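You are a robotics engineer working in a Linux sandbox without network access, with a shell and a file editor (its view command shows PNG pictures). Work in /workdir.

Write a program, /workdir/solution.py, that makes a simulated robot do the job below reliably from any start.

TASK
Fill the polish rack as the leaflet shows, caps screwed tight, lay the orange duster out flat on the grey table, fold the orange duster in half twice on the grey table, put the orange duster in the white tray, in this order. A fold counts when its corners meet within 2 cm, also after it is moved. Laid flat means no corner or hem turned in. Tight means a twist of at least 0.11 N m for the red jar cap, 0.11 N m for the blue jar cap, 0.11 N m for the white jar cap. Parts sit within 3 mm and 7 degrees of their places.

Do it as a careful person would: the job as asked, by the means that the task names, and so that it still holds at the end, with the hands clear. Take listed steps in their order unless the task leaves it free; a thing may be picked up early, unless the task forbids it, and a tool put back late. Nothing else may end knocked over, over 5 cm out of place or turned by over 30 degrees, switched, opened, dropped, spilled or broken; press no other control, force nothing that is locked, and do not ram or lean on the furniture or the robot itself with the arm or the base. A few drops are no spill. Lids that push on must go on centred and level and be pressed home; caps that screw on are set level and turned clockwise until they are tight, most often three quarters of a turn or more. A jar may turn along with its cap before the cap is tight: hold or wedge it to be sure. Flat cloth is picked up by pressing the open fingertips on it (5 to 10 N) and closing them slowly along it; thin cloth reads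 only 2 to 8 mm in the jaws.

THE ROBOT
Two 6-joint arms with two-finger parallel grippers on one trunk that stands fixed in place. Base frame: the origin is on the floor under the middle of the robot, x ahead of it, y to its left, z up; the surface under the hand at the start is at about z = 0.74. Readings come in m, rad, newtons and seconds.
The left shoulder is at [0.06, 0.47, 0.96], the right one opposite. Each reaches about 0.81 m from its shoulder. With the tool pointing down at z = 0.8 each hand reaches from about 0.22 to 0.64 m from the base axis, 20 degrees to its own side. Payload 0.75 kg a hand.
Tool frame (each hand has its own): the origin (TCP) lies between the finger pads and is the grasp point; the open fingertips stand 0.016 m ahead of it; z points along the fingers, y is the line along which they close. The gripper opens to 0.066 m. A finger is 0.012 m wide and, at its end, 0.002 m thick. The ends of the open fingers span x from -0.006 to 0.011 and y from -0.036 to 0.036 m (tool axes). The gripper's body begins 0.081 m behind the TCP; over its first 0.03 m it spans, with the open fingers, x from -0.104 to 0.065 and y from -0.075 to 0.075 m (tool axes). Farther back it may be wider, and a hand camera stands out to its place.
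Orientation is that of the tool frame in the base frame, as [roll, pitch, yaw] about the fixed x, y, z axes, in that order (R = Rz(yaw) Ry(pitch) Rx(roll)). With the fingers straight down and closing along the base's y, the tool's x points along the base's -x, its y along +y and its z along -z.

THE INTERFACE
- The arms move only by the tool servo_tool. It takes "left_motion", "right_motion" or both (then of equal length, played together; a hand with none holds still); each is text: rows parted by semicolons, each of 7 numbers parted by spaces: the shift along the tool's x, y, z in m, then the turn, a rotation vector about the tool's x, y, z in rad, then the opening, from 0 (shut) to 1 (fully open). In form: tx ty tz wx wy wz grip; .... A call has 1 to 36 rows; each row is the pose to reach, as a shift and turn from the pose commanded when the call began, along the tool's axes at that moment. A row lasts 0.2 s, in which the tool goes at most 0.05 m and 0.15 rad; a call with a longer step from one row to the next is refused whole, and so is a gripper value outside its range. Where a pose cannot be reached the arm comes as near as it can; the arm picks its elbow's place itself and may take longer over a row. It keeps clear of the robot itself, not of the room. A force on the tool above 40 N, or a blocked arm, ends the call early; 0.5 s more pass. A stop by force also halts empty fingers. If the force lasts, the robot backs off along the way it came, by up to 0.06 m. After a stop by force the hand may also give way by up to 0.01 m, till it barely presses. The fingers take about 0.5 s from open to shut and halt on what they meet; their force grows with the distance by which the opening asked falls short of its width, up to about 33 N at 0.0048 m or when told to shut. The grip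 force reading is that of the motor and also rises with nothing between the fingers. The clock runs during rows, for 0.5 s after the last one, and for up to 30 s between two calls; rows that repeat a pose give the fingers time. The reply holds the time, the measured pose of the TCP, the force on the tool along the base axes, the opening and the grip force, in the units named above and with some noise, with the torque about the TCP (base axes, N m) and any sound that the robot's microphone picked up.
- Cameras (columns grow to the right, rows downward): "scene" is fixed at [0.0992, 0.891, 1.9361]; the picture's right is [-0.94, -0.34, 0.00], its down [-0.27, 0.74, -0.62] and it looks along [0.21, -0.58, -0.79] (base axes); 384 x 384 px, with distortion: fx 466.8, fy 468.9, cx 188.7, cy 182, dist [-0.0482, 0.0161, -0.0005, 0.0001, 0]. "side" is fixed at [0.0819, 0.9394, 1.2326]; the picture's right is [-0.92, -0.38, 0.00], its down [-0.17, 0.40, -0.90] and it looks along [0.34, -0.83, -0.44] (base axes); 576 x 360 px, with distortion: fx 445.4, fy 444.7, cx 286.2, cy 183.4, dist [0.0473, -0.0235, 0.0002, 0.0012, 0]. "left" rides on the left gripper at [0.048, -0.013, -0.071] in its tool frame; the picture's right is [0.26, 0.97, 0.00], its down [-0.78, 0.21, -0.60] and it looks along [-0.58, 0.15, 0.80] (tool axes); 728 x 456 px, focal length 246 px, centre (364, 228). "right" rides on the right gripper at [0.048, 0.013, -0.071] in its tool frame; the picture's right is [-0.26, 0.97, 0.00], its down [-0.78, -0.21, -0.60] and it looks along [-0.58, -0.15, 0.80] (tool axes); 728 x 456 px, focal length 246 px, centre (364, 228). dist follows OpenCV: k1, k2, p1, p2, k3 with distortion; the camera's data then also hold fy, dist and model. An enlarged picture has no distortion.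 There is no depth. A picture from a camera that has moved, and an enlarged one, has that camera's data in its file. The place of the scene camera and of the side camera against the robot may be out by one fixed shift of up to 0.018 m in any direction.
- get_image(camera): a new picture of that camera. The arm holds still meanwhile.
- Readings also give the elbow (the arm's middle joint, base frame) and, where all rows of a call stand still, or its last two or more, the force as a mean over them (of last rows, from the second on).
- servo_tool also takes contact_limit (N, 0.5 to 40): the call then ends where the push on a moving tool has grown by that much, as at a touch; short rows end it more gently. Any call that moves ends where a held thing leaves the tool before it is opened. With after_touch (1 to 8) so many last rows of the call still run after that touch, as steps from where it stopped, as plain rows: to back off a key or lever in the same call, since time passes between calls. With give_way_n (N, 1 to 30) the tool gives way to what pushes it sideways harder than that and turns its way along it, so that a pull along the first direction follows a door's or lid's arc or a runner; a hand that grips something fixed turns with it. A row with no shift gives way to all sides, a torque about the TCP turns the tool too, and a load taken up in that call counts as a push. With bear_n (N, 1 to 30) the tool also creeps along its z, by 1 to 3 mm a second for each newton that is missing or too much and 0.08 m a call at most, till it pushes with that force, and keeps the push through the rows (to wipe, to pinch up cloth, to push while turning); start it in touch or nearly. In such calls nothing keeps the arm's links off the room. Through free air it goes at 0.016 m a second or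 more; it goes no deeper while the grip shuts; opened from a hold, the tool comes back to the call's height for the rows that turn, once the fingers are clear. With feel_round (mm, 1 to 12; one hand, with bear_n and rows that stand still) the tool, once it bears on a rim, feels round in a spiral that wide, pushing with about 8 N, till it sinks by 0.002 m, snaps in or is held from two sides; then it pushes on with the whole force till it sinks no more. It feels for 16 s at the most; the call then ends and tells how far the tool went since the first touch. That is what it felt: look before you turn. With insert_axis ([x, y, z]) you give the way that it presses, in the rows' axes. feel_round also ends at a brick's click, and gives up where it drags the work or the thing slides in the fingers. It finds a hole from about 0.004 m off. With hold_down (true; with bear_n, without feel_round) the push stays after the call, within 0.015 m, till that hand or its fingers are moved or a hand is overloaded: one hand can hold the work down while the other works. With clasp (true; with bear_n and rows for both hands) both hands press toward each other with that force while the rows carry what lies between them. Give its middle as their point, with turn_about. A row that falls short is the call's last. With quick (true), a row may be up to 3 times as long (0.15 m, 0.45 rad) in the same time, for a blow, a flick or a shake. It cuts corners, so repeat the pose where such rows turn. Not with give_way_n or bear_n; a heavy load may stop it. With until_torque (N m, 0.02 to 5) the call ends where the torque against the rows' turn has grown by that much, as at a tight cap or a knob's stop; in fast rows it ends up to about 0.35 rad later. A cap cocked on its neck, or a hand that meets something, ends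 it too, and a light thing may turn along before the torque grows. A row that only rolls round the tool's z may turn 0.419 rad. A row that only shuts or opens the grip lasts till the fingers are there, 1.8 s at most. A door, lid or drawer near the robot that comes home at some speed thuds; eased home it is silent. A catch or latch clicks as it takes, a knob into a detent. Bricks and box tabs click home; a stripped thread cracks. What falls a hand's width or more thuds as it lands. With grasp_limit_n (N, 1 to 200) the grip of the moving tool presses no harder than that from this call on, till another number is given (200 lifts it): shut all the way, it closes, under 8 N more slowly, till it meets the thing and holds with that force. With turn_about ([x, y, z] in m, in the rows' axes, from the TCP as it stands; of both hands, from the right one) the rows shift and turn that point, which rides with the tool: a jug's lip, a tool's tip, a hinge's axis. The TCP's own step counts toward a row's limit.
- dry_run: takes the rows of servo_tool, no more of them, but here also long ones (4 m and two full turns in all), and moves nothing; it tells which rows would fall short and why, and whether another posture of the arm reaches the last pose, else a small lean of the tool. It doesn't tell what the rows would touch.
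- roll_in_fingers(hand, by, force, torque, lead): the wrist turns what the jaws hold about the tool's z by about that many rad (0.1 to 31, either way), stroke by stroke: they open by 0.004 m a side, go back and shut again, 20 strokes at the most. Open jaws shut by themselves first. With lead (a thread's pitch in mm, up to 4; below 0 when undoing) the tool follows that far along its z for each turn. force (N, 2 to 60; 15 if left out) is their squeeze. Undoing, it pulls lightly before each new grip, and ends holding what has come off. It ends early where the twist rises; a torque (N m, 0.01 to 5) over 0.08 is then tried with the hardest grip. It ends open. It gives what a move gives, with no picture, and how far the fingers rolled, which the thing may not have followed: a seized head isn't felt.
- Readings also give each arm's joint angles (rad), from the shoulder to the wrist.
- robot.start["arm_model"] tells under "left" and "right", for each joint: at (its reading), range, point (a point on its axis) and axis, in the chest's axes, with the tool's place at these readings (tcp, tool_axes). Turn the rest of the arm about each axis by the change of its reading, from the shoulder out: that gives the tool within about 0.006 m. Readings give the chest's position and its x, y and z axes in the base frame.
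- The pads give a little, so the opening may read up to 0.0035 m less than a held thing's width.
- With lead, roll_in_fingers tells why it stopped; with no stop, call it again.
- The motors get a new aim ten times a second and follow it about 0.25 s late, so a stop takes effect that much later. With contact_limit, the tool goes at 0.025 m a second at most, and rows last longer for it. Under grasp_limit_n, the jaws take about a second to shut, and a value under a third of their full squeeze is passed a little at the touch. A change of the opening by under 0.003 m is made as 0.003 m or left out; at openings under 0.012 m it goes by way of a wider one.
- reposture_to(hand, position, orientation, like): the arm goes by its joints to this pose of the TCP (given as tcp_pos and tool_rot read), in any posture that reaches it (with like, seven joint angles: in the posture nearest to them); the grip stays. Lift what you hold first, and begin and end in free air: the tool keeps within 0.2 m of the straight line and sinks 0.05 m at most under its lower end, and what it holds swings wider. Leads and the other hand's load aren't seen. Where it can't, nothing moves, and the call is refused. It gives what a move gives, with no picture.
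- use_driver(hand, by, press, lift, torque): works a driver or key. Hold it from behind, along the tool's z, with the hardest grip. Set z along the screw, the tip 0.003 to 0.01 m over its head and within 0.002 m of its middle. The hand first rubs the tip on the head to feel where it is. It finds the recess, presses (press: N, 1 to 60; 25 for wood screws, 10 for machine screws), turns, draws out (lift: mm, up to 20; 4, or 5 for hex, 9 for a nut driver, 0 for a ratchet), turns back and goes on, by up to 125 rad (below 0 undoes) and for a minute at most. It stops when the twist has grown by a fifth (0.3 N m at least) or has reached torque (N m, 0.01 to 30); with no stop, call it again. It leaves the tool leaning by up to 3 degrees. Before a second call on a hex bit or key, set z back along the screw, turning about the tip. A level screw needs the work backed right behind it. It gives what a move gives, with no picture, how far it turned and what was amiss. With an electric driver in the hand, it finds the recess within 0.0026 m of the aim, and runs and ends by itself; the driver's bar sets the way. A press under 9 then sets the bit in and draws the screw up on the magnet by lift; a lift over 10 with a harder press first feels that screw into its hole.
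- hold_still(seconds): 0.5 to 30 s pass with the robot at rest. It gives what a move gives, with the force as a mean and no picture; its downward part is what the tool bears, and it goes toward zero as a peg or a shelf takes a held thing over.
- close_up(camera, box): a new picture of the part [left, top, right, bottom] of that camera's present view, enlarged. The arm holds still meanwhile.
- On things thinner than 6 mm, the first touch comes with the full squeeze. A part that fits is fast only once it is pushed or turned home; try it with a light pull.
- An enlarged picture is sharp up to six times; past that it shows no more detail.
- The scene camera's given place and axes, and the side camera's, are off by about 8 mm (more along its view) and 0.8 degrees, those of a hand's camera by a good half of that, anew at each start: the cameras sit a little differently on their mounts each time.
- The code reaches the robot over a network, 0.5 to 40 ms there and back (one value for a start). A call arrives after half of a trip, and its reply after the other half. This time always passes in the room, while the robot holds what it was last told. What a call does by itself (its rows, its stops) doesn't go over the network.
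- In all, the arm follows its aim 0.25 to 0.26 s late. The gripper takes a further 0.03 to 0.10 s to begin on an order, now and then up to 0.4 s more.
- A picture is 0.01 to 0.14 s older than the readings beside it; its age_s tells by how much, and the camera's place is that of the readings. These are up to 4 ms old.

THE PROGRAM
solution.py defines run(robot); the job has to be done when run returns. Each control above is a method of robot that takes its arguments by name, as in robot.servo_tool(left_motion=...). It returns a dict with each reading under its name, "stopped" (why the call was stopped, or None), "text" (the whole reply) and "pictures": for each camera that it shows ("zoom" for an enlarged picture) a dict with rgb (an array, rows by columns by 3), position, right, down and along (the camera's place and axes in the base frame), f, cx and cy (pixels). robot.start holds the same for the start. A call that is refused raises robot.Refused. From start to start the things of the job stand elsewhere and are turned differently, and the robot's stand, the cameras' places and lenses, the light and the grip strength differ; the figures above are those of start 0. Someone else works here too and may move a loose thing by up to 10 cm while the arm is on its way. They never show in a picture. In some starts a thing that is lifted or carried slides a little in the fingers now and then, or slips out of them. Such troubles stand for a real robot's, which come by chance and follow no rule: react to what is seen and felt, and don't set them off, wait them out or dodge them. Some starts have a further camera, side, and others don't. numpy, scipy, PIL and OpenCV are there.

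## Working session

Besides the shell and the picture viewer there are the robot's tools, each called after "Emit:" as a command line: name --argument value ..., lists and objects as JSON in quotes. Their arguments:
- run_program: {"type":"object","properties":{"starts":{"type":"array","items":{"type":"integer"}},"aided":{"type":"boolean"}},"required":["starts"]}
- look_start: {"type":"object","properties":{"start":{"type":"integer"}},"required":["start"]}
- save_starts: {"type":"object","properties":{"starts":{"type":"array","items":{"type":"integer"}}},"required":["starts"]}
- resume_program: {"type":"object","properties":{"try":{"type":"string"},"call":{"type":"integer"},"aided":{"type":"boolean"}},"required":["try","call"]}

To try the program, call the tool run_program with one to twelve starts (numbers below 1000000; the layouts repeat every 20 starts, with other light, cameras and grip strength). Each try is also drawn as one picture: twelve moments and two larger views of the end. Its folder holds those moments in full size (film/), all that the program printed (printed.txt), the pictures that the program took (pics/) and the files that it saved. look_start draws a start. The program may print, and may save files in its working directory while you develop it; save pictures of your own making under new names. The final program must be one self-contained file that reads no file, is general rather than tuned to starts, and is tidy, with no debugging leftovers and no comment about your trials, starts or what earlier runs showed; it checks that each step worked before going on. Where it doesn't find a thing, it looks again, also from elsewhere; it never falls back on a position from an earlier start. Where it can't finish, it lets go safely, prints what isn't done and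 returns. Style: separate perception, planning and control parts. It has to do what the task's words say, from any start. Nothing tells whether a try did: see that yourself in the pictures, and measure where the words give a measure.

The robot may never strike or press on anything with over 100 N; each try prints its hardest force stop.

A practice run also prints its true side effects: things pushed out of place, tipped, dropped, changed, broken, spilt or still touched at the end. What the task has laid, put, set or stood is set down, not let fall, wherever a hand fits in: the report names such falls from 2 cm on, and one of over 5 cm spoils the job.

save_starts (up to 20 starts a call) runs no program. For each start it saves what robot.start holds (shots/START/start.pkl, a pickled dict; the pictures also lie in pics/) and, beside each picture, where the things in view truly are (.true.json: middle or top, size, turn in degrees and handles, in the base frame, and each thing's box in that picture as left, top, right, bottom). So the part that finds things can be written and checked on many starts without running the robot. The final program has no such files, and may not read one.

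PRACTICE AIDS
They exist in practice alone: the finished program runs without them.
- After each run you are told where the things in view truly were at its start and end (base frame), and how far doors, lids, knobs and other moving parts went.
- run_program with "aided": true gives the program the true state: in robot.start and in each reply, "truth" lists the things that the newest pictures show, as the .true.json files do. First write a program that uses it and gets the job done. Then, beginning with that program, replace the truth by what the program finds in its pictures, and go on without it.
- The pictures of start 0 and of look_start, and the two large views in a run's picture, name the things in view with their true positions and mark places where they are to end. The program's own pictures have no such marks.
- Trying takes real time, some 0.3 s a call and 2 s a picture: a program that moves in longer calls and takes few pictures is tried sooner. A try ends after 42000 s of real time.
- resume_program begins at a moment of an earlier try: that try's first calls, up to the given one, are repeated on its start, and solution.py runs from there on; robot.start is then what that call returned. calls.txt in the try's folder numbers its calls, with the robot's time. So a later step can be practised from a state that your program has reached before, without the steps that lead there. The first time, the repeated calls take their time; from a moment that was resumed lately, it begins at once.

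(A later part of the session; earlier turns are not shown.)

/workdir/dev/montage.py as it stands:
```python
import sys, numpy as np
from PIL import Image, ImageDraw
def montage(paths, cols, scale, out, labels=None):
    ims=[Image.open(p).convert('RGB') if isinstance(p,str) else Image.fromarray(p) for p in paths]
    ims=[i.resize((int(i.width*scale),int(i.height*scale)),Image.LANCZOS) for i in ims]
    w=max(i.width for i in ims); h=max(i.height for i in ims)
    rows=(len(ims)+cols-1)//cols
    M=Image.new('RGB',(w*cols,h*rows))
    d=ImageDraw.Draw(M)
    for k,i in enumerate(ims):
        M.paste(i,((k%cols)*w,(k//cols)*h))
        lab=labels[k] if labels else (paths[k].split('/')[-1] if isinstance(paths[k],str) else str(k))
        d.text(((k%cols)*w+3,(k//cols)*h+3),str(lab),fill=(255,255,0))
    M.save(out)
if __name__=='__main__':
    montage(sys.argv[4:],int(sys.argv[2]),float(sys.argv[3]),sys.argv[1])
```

View /workdir/view/m.png

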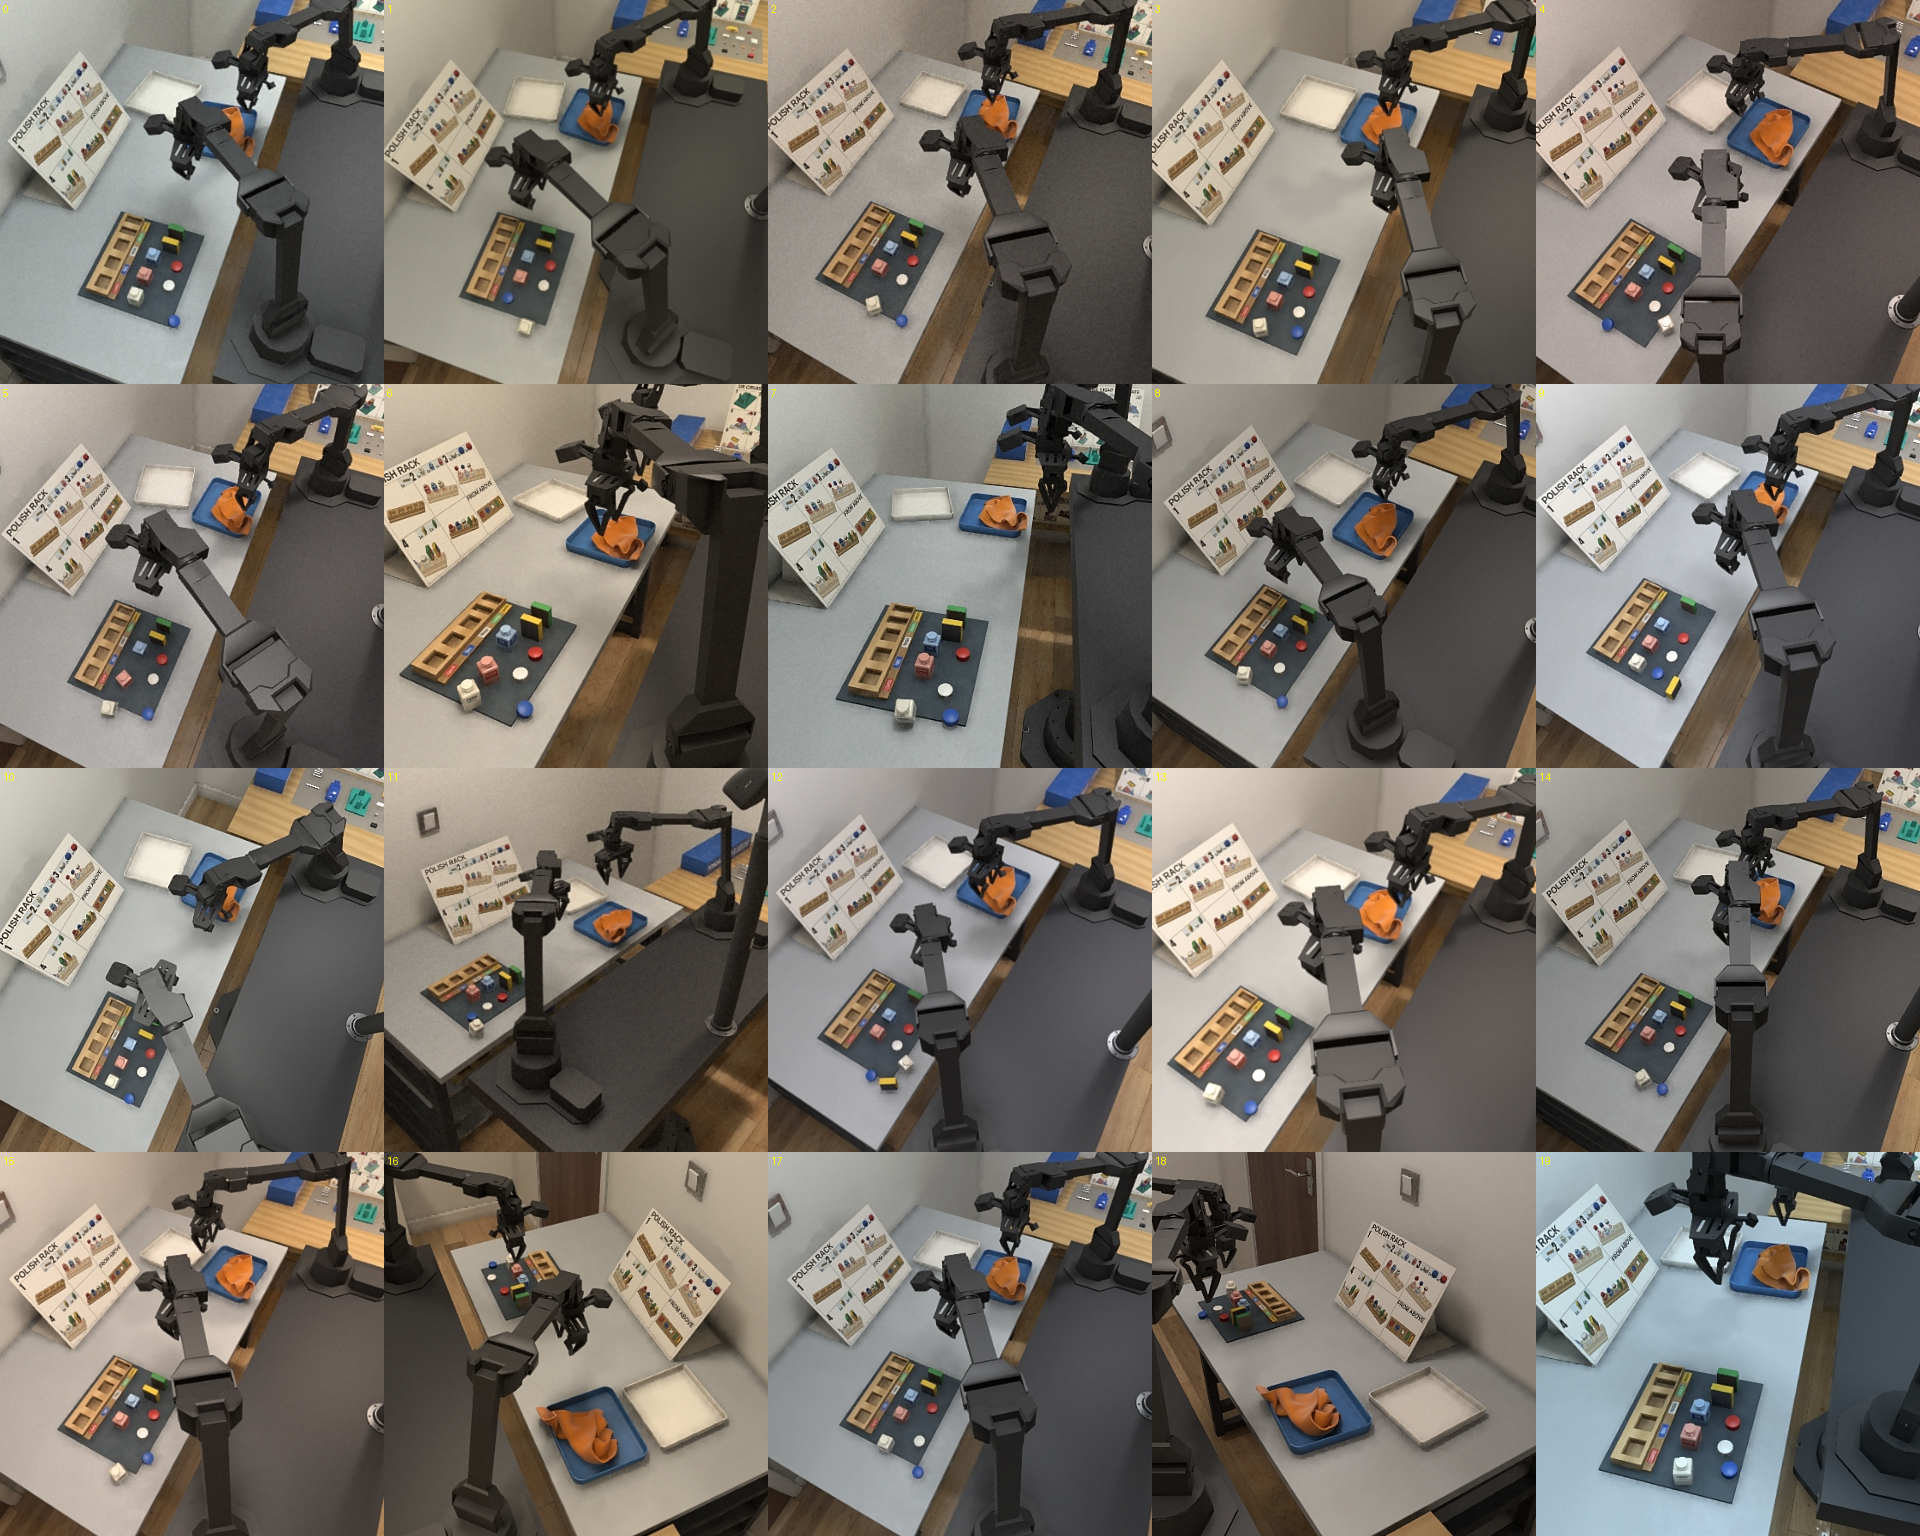

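```bash
cd /workdir; cat > dev/truth.py <<'EOF'
import json,glob
def truth(i):
    T={}
    for f in glob.glob(f'/workdir/shots/{i}/pics/*.true.json'):
        for t in json.load(open(f))['things']: T[t['name']]=t
    return T
EOF
python3 -c "
import sys; sys.path.insert(0,'dev')
from truth import truth
import pickle
Ts=[truth(i) for i in range(20)]
names=sorted(set(n for T in Ts for n in T))
for n in names:
    print(n)
    for i,T in enumerate(Ts):
        t=T.get(n)
        if t: print('  ',i,t.get('centre',t.get('top')),t.get('yaw',''),t.get('tilt',''),t.get('own_corners',''),t.get('top_z',''))
for i in range(20):
    d=pickle.load(open(f'shots/{i}/start.pkl','rb'))
    print(i,d['left_tcp_pos'],d['right_tcp_pos'],d['chest position'],d['pictures']['scene']['position'],d['pictures'].get('side',{}).get('position'), d['arm_model']['left']['point'][1], d['pictures']['left']['f'],d['pictures']['left']['rgb'].shape)
"
```

```text
beech polish rack
   0 [0.53, 0.355, 0.759] -90.0 0  
   1 [0.53, 0.355, 0.759] -90.0 0  
   2 [0.58, 0.305, 0.759] -90.0 0  
   4 [0.53, 0.255, 0.759] -90.0 0  
   5 [0.53, 0.355, 0.759] -90.0 0  
   6 [0.58, 0.305, 0.759] -90.0 0  
   8 [0.53, 0.355, 0.759] -90.0 0  
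   9 [0.58, 0.305, 0.759] -90.0 0  
   10 [0.53, 0.355, 0.759] -90.0 0  
   11 [0.58, 0.305, 0.759] -90.0 0  
   12 [0.53, 0.255, 0.759] -90.0 0  
   13 [0.58, 0.305, 0.759] -90.0 0  
   14 [0.53, 0.255, 0.759] -90.0 0  
   15 [0.53, 0.255, 0.759] -90.0 0  
   16 [0.53, 0.355, 0.759] -90.0 0  
   17 [0.53, 0.255, 0.759] -90.0 0  
   18 [0.58, 0.305, 0.759] -90.0 0  
   19 [0.53, 0.455, 0.759] -90.0 0  
blue dish
   0 [0.398, -0.204, 0.755] -86.0 0  
   1 [0.398, -0.282, 0.755] -95.0 0  
   2 [0.437, -0.371, 0.755] -82.0 0  
   3 [0.448, -0.367, 0.755] -91.0 0  
   4 [0.396, -0.397, 0.755] -90.0 0  
   5 [0.382, -0.303, 0.755] -93.0 0  
   6 [0.434, -0.222, 0.755] -92.0 0  
   7 [0.435, -0.36, 0.755] -92.0 0  
   8 [0.408, -0.18, 0.755] -91.0 0  
   9 [0.439, -0.354, 0.755] -91.0 0  
   10 [0.403, -0.318, 0.755] -94.0 0  
   11 [0.432, -0.297, 0.755] -90.0 0  
   12 [0.412, -0.41, 0.755] -91.0 0  
   13 [0.448, -0.319, 0.755] -83.0 0  
   14 [0.4, -0.375, 0.755] -87.0 0  
   15 [0.396, -0.41, 0.755] -94.0 0  
   16 [0.402, -0.299, 0.755] -91.0 0  
   17 [0.385, -0.371, 0.755] -87.0 0  
   18 [0.459, -0.26, 0.755] -97.0 0  
   19 [0.392, -0.131, 0.755] -88.0 0  
blue jar cap
   0 [0.318, 0.485, 0.752] -142.0 17  
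   1 [0.452, 0.461, 0.753] -164.0 0  
   2 [0.362, 0.444, 0.751] -52.0 13  
   3 [0.396, 0.398, 0.753] -22.0 0  
   4 [0.444, 0.403, 0.753] -163.0 23  
   5 [0.338, 0.488, 0.753] 113.0 0  
   6 [0.367, 0.413, 0.752] 105.0 17  
   7 [0.406, 0.444, 0.753] -120.0 0  
   8 [0.319, 0.5, 0.751] 70.0 14  
   9 [0.424, 0.406, 0.753] -122.0 0  
   10 [0.366, 0.486, 0.753] 161.0 0  
   11 [0.415, 0.41, 0.753] 90.0 0  
   12 [0.379, 0.411, 0.751] -79.0 14  
   13 [0.382, 0.419, 0.753] -94.0 0  
   14 [0.316, 0.41, 0.751] 109.0 12  
   15 [0.317, 0.35, 0.751] -76.0 16  
   16 [0.371, 0.494, 0.753] 118.0 0  
   17 [0.315, 0.414, 0.747] 138.0 0  
   18 [0.361, 0.345, 0.751] -148.0 12  
   19 [0.345, 0.542, 0.753] -3.0 0  
coarse compound jar
   0 [0.435, 0.398, 0.773] -90.0 0  
   1 [0.435, 0.398, 0.773] -90.0 0  
   2 [0.485, 0.348, 0.773] -90.0 0  
   3 [0.485, 0.348, 0.773] -90.0 0  
   4 [0.435, 0.298, 0.773] -90.0 0  
   5 [0.438, 0.432, 0.773] 67.0 0  
   6 [0.472, 0.376, 0.773] 147.0 0  
   7 [0.485, 0.348, 0.773] -90.0 0  
   8 [0.435, 0.398, 0.773] -90.0 0  
   9 [0.485, 0.348, 0.773] -90.0 0  
   10 [0.435, 0.398, 0.773] -90.0 0  
   11 [0.485, 0.348, 0.773] -90.0 0  
   12 [0.435, 0.298, 0.773] -90.0 0  
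   13 [0.485, 0.348, 0.773] -90.0 0  
   14 [0.435, 0.298, 0.773] -90.0 0  
   15 [0.435, 0.298, 0.773] -90.0 0  
   16 [0.435, 0.398, 0.773] -90.0 0  
   17 [0.435, 0.298, 0.773] -90.0 0  
   18 [0.485, 0.348, 0.773] -90.0 0  
   19 [0.435, 0.498, 0.773] -90.0 0  
fine compound jar
   0 [0.435, 0.336, 0.773] -90.0 0  
   1 [0.435, 0.336, 0.773] -90.0 0  
   2 [0.485, 0.286, 0.773] -90.0 0  
   3 [0.485, 0.286, 0.773] -90.0 0  
   4 [0.435, 0.236, 0.773] -90.0 0  
   5 [0.435, 0.336, 0.773] -90.0 0  
   6 [0.485, 0.286, 0.773] -90.0 0  
   7 [0.485, 0.286, 0.773] -90.0 0  
   8 [0.435, 0.336, 0.773] -90.0 0  
   9 [0.485, 0.286, 0.773] -90.0 0  
   10 [0.435, 0.336, 0.773] -90.0 0  
   11 [0.485, 0.286, 0.773] -90.0 0  
   12 [0.435, 0.236, 0.773] -90.0 0  
   13 [0.485, 0.286, 0.773] -90.0 0  
   14 [0.435, 0.236, 0.773] -90.0 0  
   15 [0.435, 0.236, 0.773] -90.0 0  
   16 [0.435, 0.336, 0.773] -90.0 0  
   17 [0.435, 0.236, 0.773] -90.0 0  
   18 [0.485, 0.286, 0.773] -90.0 0  
   19 [0.435, 0.436, 0.773] -90.0 0  
finish compound jar
   0 [0.435, 0.46, 0.773] -90.0 0  
   1 [0.373, 0.519, 0.769] 89.0 11  
   2 [0.445, 0.443, 0.773] -45.0 0  
   3 [0.487, 0.426, 0.773] 33.0 0  
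   4 [0.308, 0.325, 0.77] 61.0 10  
   5 [0.441, 0.516, 0.77] -77.0 11  
   6 [0.472, 0.439, 0.773] 147.0 0  
   7 [0.492, 0.459, 0.771] 99.0 18  
   8 [0.447, 0.494, 0.773] -64.0 0  
   9 [0.485, 0.41, 0.773] -90.0 0  
   10 [0.435, 0.46, 0.773] -90.0 0  
   11 [0.356, 0.437, 0.77] 83.0 12  
   12 [0.308, 0.334, 0.77] 165.0 11  
   13 [0.475, 0.443, 0.773] -74.0 0  
   14 [0.375, 0.415, 0.77] -27.0 11  
   15 [0.362, 0.421, 0.77] -20.0 9  
   16 [0.435, 0.46, 0.773] -90.0 0  
   17 [0.43, 0.389, 0.773] 95.0 0  
   18 [0.495, 0.43, 0.773] 155.0 0  
   19 [0.426, 0.572, 0.773] 14.0 0  
grey table
   0 [0.598, 0.045, 0.74] -90.0   
   1 [0.598, 0.045, 0.74] -90.0   
   2 [0.648, -0.005, 0.74] -90.0   
   3 [0.648, -0.005, 0.74] -90.0   
   4 [0.598, -0.055, 0.74] -90.0   
   5 [0.598, 0.045, 0.74] -90.0   
   6 [0.648, -0.005, 0.74] -90.0   
   7 [0.648, -0.005, 0.74] -90.0   
   8 [0.598, 0.045, 0.74] -90.0   
   9 [0.648, -0.005, 0.74] -90.0   
   10 [0.598, 0.045, 0.74] -90.0   
   11 [0.648, -0.005, 0.74] -90.0   
   12 [0.598, -0.055, 0.74] -90.0   
   13 [0.648, -0.005, 0.74] -90.0   
   14 [0.598, -0.055, 0.74] -90.0   
   15 [0.598, -0.055, 0.74] -90.0   
   16 [0.598, 0.045, 0.74] -90.0   
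   17 [0.598, -0.055, 0.74] -90.0   
   18 [0.648, -0.005, 0.74] -90.0   
   19 [0.598, 0.145, 0.74] -90.0   
hard rubber board
   0 [0.46, 0.355, 0.743] -90.0 0  
   1 [0.46, 0.355, 0.743] -90.0 0  
   2 [0.51, 0.305, 0.743] -90.0 0  
   4 [0.46, 0.255, 0.743] -90.0 0  
   5 [0.46, 0.355, 0.743] -90.0 0  
   6 [0.51, 0.305, 0.743] -90.0 0  
   7 [0.51, 0.305, 0.743] -90.0 0  
   8 [0.46, 0.355, 0.743] -90.0 0  
   9 [0.51, 0.305, 0.743] -90.0 0  
   10 [0.46, 0.355, 0.743] -90.0 0  
   11 [0.51, 0.305, 0.743] -90.0 0  
   12 [0.46, 0.255, 0.743] -90.0 0  
   13 [0.51, 0.305, 0.743] -90.0 0  
   14 [0.46, 0.255, 0.743] -90.0 0  
   15 [0.46, 0.255, 0.743] -90.0 0  
   16 [0.46, 0.355, 0.743] -90.0 0  
   17 [0.46, 0.255, 0.743] -90.0 0  
   18 [0.51, 0.305, 0.743] -90.0 0  
   19 [0.46, 0.455, 0.743] -90.0 0  
linen tray
   0 [0.657, -0.304, 0.744] -96.0   
   1 [0.649, -0.305, 0.744] -82.0   
   2 [0.695, -0.39, 0.744] -89.0   
   3 [0.684, -0.386, 0.744] -90.0   
   4 [0.652, -0.408, 0.744] -96.0   
   5 [0.649, -0.317, 0.744] -75.0   
   6 [0.699, -0.365, 0.744] -104.0   
   7 [0.708, -0.382, 0.744] -71.0   
   8 [0.65, -0.311, 0.744] -96.0   
   9 [0.708, -0.369, 0.744] -101.0   
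   10 [0.659, -0.329, 0.744] -84.0   
   11 [0.695, -0.361, 0.744] -99.0   
   12 [0.657, -0.419, 0.744] -97.0   
   13 [0.7, -0.362, 0.744] -95.0   
   14 [0.648, -0.439, 0.744] -82.0   
   15 [0.653, -0.422, 0.744] -98.0   
   16 [0.646, -0.308, 0.744] -88.0   
   17 [0.638, -0.409, 0.744] -90.0   
   18 [0.71, -0.387, 0.744] -87.0   
   19 [0.625, -0.195, 0.744] -90.0   
orange duster
   0 [0.37, -0.2, 0.764]   [[0.382, -0.18, 0.747], [0.447, -0.255, 0.75], [0.416, -0.161, 0.789], [0.269, -0.097, 0.782]] 0.805
   1 [0.371, -0.273, 0.764]   [[0.386, -0.255, 0.747], [0.439, -0.339, 0.75], [0.423, -0.242, 0.789], [0.288, -0.155, 0.782]] 0.805
   2 [0.409, -0.369, 0.764]   [[0.42, -0.348, 0.747], [0.49, -0.419, 0.75], [0.453, -0.327, 0.789], [0.303, -0.271, 0.782]] 0.805
   3 [0.421, -0.36, 0.764]   [[0.435, -0.342, 0.747], [0.493, -0.422, 0.75], [0.471, -0.326, 0.789], [0.331, -0.248, 0.782]] 0.805
   4 [0.369, -0.39, 0.764]   [[0.382, -0.372, 0.747], [0.442, -0.451, 0.75], [0.418, -0.355, 0.789], [0.276, -0.28, 0.782]] 0.805
   5 [0.354, -0.295, 0.764]   [[0.369, -0.277, 0.747], [0.425, -0.359, 0.75], [0.406, -0.262, 0.789], [0.267, -0.18, 0.782]] 0.805
   6 [0.406, -0.215, 0.764]   [[0.421, -0.197, 0.747], [0.477, -0.278, 0.75], [0.457, -0.182, 0.789], [0.319, -0.1, 0.782]] 0.805
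   7 [0.408, -0.352, 0.764]   [[0.422, -0.334, 0.747], [0.479, -0.415, 0.75], [0.459, -0.319, 0.789], [0.319, -0.239, 0.782]] 0.805
   8 [0.38, -0.173, 0.764]   [[0.394, -0.155, 0.747], [0.452, -0.235, 0.75], [0.43, -0.139, 0.789], [0.29, -0.061, 0.782]] 0.805
   9 [0.411, -0.347, 0.764]   [[0.425, -0.328, 0.747], [0.483, -0.409, 0.75], [0.461, -0.313, 0.789], [0.321, -0.235, 0.782]] 0.805
   10 [0.376, -0.31, 0.764]   [[0.391, -0.293, 0.747], [0.445, -0.376, 0.75], [0.428, -0.279, 0.789], [0.291, -0.194, 0.782]] 0.805
   11 [0.405, -0.29, 0.764]   [[0.418, -0.272, 0.747], [0.478, -0.351, 0.75], [0.454, -0.255, 0.789], [0.313, -0.179, 0.782]] 0.805
   12 [0.384, -0.404, 0.764]   [[0.398, -0.385, 0.747], [0.457, -0.465, 0.75], [0.434, -0.369, 0.789], [0.293, -0.292, 0.782]] 0.805
   13 [0.42, -0.316, 0.764]   [[0.431, -0.296, 0.747], [0.499, -0.368, 0.75], [0.465, -0.276, 0.789], [0.316, -0.217, 0.782]] 0.805
   14 [0.372, -0.37, 0.764]   [[0.384, -0.35, 0.747], [0.448, -0.427, 0.75], [0.42, -0.332, 0.789], [0.274, -0.264, 0.782]] 0.805
   15 [0.369, -0.401, 0.764]   [[0.383, -0.384, 0.747], [0.437, -0.467, 0.75], [0.42, -0.37, 0.789], [0.285, -0.284, 0.782]] 0.805
   16 [0.375, -0.292, 0.764]   [[0.389, -0.274, 0.747], [0.447, -0.354, 0.75], [0.425, -0.258, 0.789], [0.285, -0.18, 0.782]] 0.805
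   17 [0.357, -0.366, 0.764]   [[0.37, -0.347, 0.747], [0.433, -0.423, 0.75], [0.405, -0.328, 0.789], [0.259, -0.261, 0.782]] 0.805
   18 [0.432, -0.251, 0.764]   [[0.448, -0.234, 0.747], [0.498, -0.319, 0.75], [0.486, -0.222, 0.789], [0.353, -0.131, 0.782]] 0.805
   19 [0.364, -0.126, 0.764]   [[0.377, -0.107, 0.747], [0.439, -0.184, 0.75], [0.413, -0.089, 0.789], [0.269, -0.018, 0.782]] 0.805
red jar cap
   0 [0.365, 0.336, 0.753] 90.0 0  
   1 [0.365, 0.336, 0.753] 90.0 0  
   2 [0.415, 0.286, 0.753] 90.0 0  
   3 [0.415, 0.286, 0.753] 90.0 0  
   4 [0.365, 0.236, 0.753] 90.0 0  
   5 [0.365, 0.336, 0.753] 90.0 0  
   6 [0.415, 0.286, 0.753] 90.0 0  
   7 [0.415, 0.286, 0.753] 90.0 0  
   8 [0.365, 0.336, 0.753] 90.0 0  
   9 [0.415, 0.286, 0.753] 90.0 0  
   10 [0.365, 0.336, 0.753] 90.0 0  
   11 [0.415, 0.286, 0.753] 90.0 0  
   12 [0.365, 0.236, 0.753] 90.0 0  
   13 [0.415, 0.286, 0.753] 90.0 0  
   14 [0.365, 0.236, 0.753] 90.0 0  
   15 [0.365, 0.236, 0.753] 90.0 0  
   16 [0.365, 0.336, 0.753] 90.0 0  
   17 [0.365, 0.236, 0.753] 90.0 0  
   18 [0.415, 0.286, 0.753] 90.0 0  
   19 [0.365, 0.436, 0.753] 90.0 0  
rough sanding block
   0 [0.4, 0.243, 0.774] -90.0 0  
   1 [0.4, 0.243, 0.774] -90.0 0  
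   2 [0.45, 0.193, 0.774] -90.0 0  
   3 [0.45, 0.193, 0.774] -90.0 0  
   4 [0.4, 0.143, 0.774] -90.0 0  
   5 [0.4, 0.243, 0.774] -90.0 0  
   6 [0.45, 0.193, 0.774] -90.0 0  
   7 [0.45, 0.193, 0.774] -90.0 0  
   8 [0.4, 0.243, 0.774] -90.0 0  
   9 [0.45, 0.193, 0.774] -90.0 0  
   10 [0.4, 0.243, 0.774] -90.0 0  
   11 [0.45, 0.193, 0.774] -90.0 0  
   12 [0.4, 0.143, 0.774] -90.0 0  
   13 [0.45, 0.193, 0.774] -90.0 0  
   14 [0.4, 0.143, 0.774] -90.0 0  
   15 [0.4, 0.143, 0.774] -90.0 0  
   16 [0.4, 0.243, 0.774] -90.0 0  
   17 [0.4, 0.143, 0.774] -90.0 0  
   18 [0.45, 0.193, 0.774] -90.0 0  
   19 [0.4, 0.343, 0.774] -90.0 0  
smooth sanding block
   0 [0.4, 0.289, 0.774] -90.0 0  
   1 [0.4, 0.289, 0.774] -90.0 0  
   2 [0.45, 0.239, 0.774] -90.0 0  
   3 [0.45, 0.239, 0.774] -90.0 0  
   4 [0.4, 0.189, 0.774] -90.0 0  
   5 [0.4, 0.289, 0.774] -90.0 0  
   6 [0.45, 0.239, 0.774] -90.0 0  
   7 [0.45, 0.239, 0.774] -90.0 0  
   8 [0.4, 0.289, 0.774] -90.0 0  
   9 [0.361, 0.422, 0.768] 2.0 0  
   10 [0.4, 0.289, 0.774] -90.0 0  
   11 [0.45, 0.239, 0.774] -90.0 0  
   12 [0.317, 0.408, 0.768] -57.0 0  
   13 [0.45, 0.239, 0.774] -90.0 0  
   14 [0.4, 0.189, 0.774] -90.0 0  
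   15 [0.4, 0.189, 0.774] -90.0 0  
   16 [0.4, 0.289, 0.774] -90.0 0  
   17 [0.4, 0.189, 0.774] -90.0 0  
   18 [0.45, 0.239, 0.774] -90.0 0  
   19 [0.4, 0.389, 0.774] -90.0 0  
white jar cap
   0 [0.365, 0.398, 0.753] 90.0 0  
   1 [0.365, 0.398, 0.753] 90.0 0  
   2 [0.415, 0.348, 0.753] 90.0 0  
   3 [0.415, 0.348, 0.753] 90.0 0  
   4 [0.365, 0.298, 0.753] 90.0 0  
   5 [0.365, 0.398, 0.753] 90.0 0  
   6 [0.415, 0.348, 0.753] 90.0 0  
   7 [0.43, 0.389, 0.753] -86.0 0  
   8 [0.379, 0.425, 0.753] 113.0 0  
   9 [0.415, 0.348, 0.753] 90.0 0  
   10 [0.365, 0.398, 0.753] 90.0 0  
   11 [0.415, 0.348, 0.753] 90.0 0  
   12 [0.365, 0.298, 0.753] 90.0 0  
   13 [0.415, 0.348, 0.753] 90.0 0  
   14 [0.365, 0.298, 0.753] 90.0 0  
   15 [0.365, 0.298, 0.753] 90.0 0  
   16 [0.345, 0.422, 0.753] 76.0 0  
   17 [0.351, 0.34, 0.753] -15.0 0  
   18 [0.415, 0.348, 0.753] 90.0 0  
   19 [0.365, 0.498, 0.753] 90.0 0  
white tray
   1 [0.649, -0.305, 0.752] -82.0 0  
   4 [0.652, -0.408, 0.752] -96.0 0  
   15 [0.653, -0.422, 0.752] -98.0 0  
   16 [0.646, -0.308, 0.752] -88.0 0  
   19 [0.625, -0.195, 0.752] -90.0 0  
0 [0.3721, 0.1917, 1.0228] [0.282, -0.0664, 1.0457] [0.0, 0.0001, 0.96] [0.0992 0.891  1.9361] [0.0819 0.9394 1.2326] [0.06, 0.47, 0.0] 246.2 (456, 728, 3)
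1 [0.4262, 0.2307, 0.9866] [0.3354, -0.1125, 0.9962] [0.0, -0.0002, 0.96] [0.2345 0.6162 1.7627] [0.0928 0.9835 1.2076] [0.06, 0.47, 0.0] 246.2 (456, 728, 3)
2 [0.3284, 0.1335, 0.9969] [0.3718, -0.1913, 1.0264] [-0.0, -0.0, 0.96] [0.1609 0.5856 1.6871] [-0.071   1.1247  1.4531] [0.06, 0.47, 0.0] 246.2 (456, 728, 3)
3 [0.2598, 0.1281, 1.0794] [0.3678, -0.1998, 1.0435] [0.0, -0.0001, 0.96] [0.1119 0.756  1.9802] [0.2514 0.9465 1.1151] [0.06, 0.47, 0.0] 246.2 (456, 728, 3)
4 [0.2676, 0.1124, 1.0712] [0.408, -0.2489, 1.0124] [-0.0002, 0.0001, 0.9601] [-0.0341  0.5921  2.0381] [-0.3742 -1.0393  1.408 ] [0.06, 0.47, 0.0] 246.2 (456, 728, 3)
5 [0.3854, 0.2572, 1.0708] [0.2777, -0.0829, 1.0659] [-0.0001, 0.0001, 0.96] [0.1564 0.5955 1.758 ] [0.0756 1.3543 1.2184] [0.06, 0.47, 0.0] 246.2 (456, 728, 3)
6 [0.3249, 0.1421, 1.0258] [0.3341, -0.118, 1.0427] [0.0, 0.0, 0.96] [0.0823 0.7833 1.419 ] [-0.0109  1.5814  1.5166] [0.06, 0.47, 0.0] 246.2 (456, 728, 3)
7 [0.273, 0.0993, 1.0639] [0.2763, -0.0874, 1.059] [0.0001, -0.0, 0.9599] [0.3065 0.8782 1.4383] [ 0.2849 -1.0129  1.16  ] [0.06, 0.47, 0.0] 246.2 (456, 728, 3)
8 [0.4244, 0.2638, 0.9934] [0.3347, -0.1149, 1.0112] [0.0001, -0.0001, 0.9599] [-0.0588  0.7922  1.9593] [0.0257 1.3077 1.2641] [0.06, 0.47, 0.0] 246.2 (456, 728, 3)
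9 [0.3275, 0.1347, 1.0033] [0.327, -0.135, 1.0249] [-0.0001, 0.0, 0.9599] [0.1334 0.5935 1.6887] [-0.0818  1.1985  1.2857] [0.06, 0.47, 0.0] 246.2 (456, 728, 3)
10 [0.3643, 0.2061, 1.0557] [0.347, -0.0703, 1.0261] [-0.0, -0.0001, 0.9601] [0.2365 0.3331 1.8802] [0.1369 0.9503 1.2536] [0.06, 0.47, 0.0] 246.2 (456, 728, 3)
11 [0.3224, 0.1475, 1.0305] [0.3205, -0.1514, 1.0599] [-0.0001, -0.0, 0.96] [-0.5811  1.0413  1.8515] [ 0.2427 -0.9343  1.2717] [0.06, 0.47, 0.0] 246.2 (456, 728, 3)
12 [0.3395, 0.0997, 0.989] [0.3243, -0.1428, 1.0602] [0.0, -0.0001, 0.9599] [-0.0572  0.6627  2.0234] [ 0.0211 -0.9833  1.1883] [0.06, 0.47, 0.0] 246.2 (456, 728, 3)
13 [0.3248, 0.1415, 1.0301] [0.2675, -0.1112, 1.0676] [-0.0001, 0.0001, 0.9601] [0.0636 0.5499 1.6612] [ 0.2457 -0.9382  1.2496] [0.06, 0.47, 0.0] 246.2 (456, 728, 3)
14 [0.2793, 0.0774, 1.0819] [0.3245, -0.1416, 1.0576] [0.0001, -0.0001, 0.96] [-0.056   0.7517  1.9409] [0.2398 0.8925 1.3023] [0.06, 0.47, 0.0] 246.2 (456, 728, 3)
15 [0.3439, 0.0825, 1.0102] [0.4406, -0.2574, 0.9919] [-0.0, 0.0002, 0.96] [0.0678 0.546  1.6884] [0.0616 1.2361 1.292 ] [0.06, 0.47, 0.0] 246.2 (456, 728, 3)
16 [0.3716, 0.1928, 1.0243] [0.3923, -0.1439, 0.9624] [-0.0001, 0.0001, 0.9602] [ 0.0769 -0.8851  1.8463] [0.0777 1.3441 1.1462] [0.06, 0.47, 0.0] 246.2 (456, 728, 3)
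17 [0.339, 0.1034, 1.0297] [0.3032, -0.1836, 1.0779] [-0.0001, 0.0, 0.9602] [0.1065 0.5473 1.688 ] [0.0596 1.2403 1.2286] [0.06, 0.47, 0.0] 246.2 (456, 728, 3)
18 [0.4078, 0.2163, 0.9923] [0.2614, -0.1252, 1.0874] [0.0003, -0.0001, 0.9601] [ 0.0251 -1.121   1.599 ] [0.0828 0.8868 1.1506] [0.06, 0.47, 0.0] 246.2 (456, 728, 3)
19 [0.4062, 0.3464, 1.0794] [0.3514, -0.0385, 0.9944] [0.0001, 0.0, 0.9599] [0.223  0.9286 1.4969] [ 0.2271 -0.8089  1.093 ] [0.06, 0.47, 0.0] 246.2 (456, 728, 3)
```

```bash
cd /workdir; python3 -c "
import sys; sys.path.insert(0,'dev')
from montage import montage
montage([f'shots/{i}/pics/000_left.png' for i in range(0,12)],3,0.9,'view/m.png',list(range(20)))
montage([f'shots/{i}/pics/000_side.png' for i in range(0,20)],4,0.8,'view/m2.png',list(range(20)))
"
```

```text
(no output)
```

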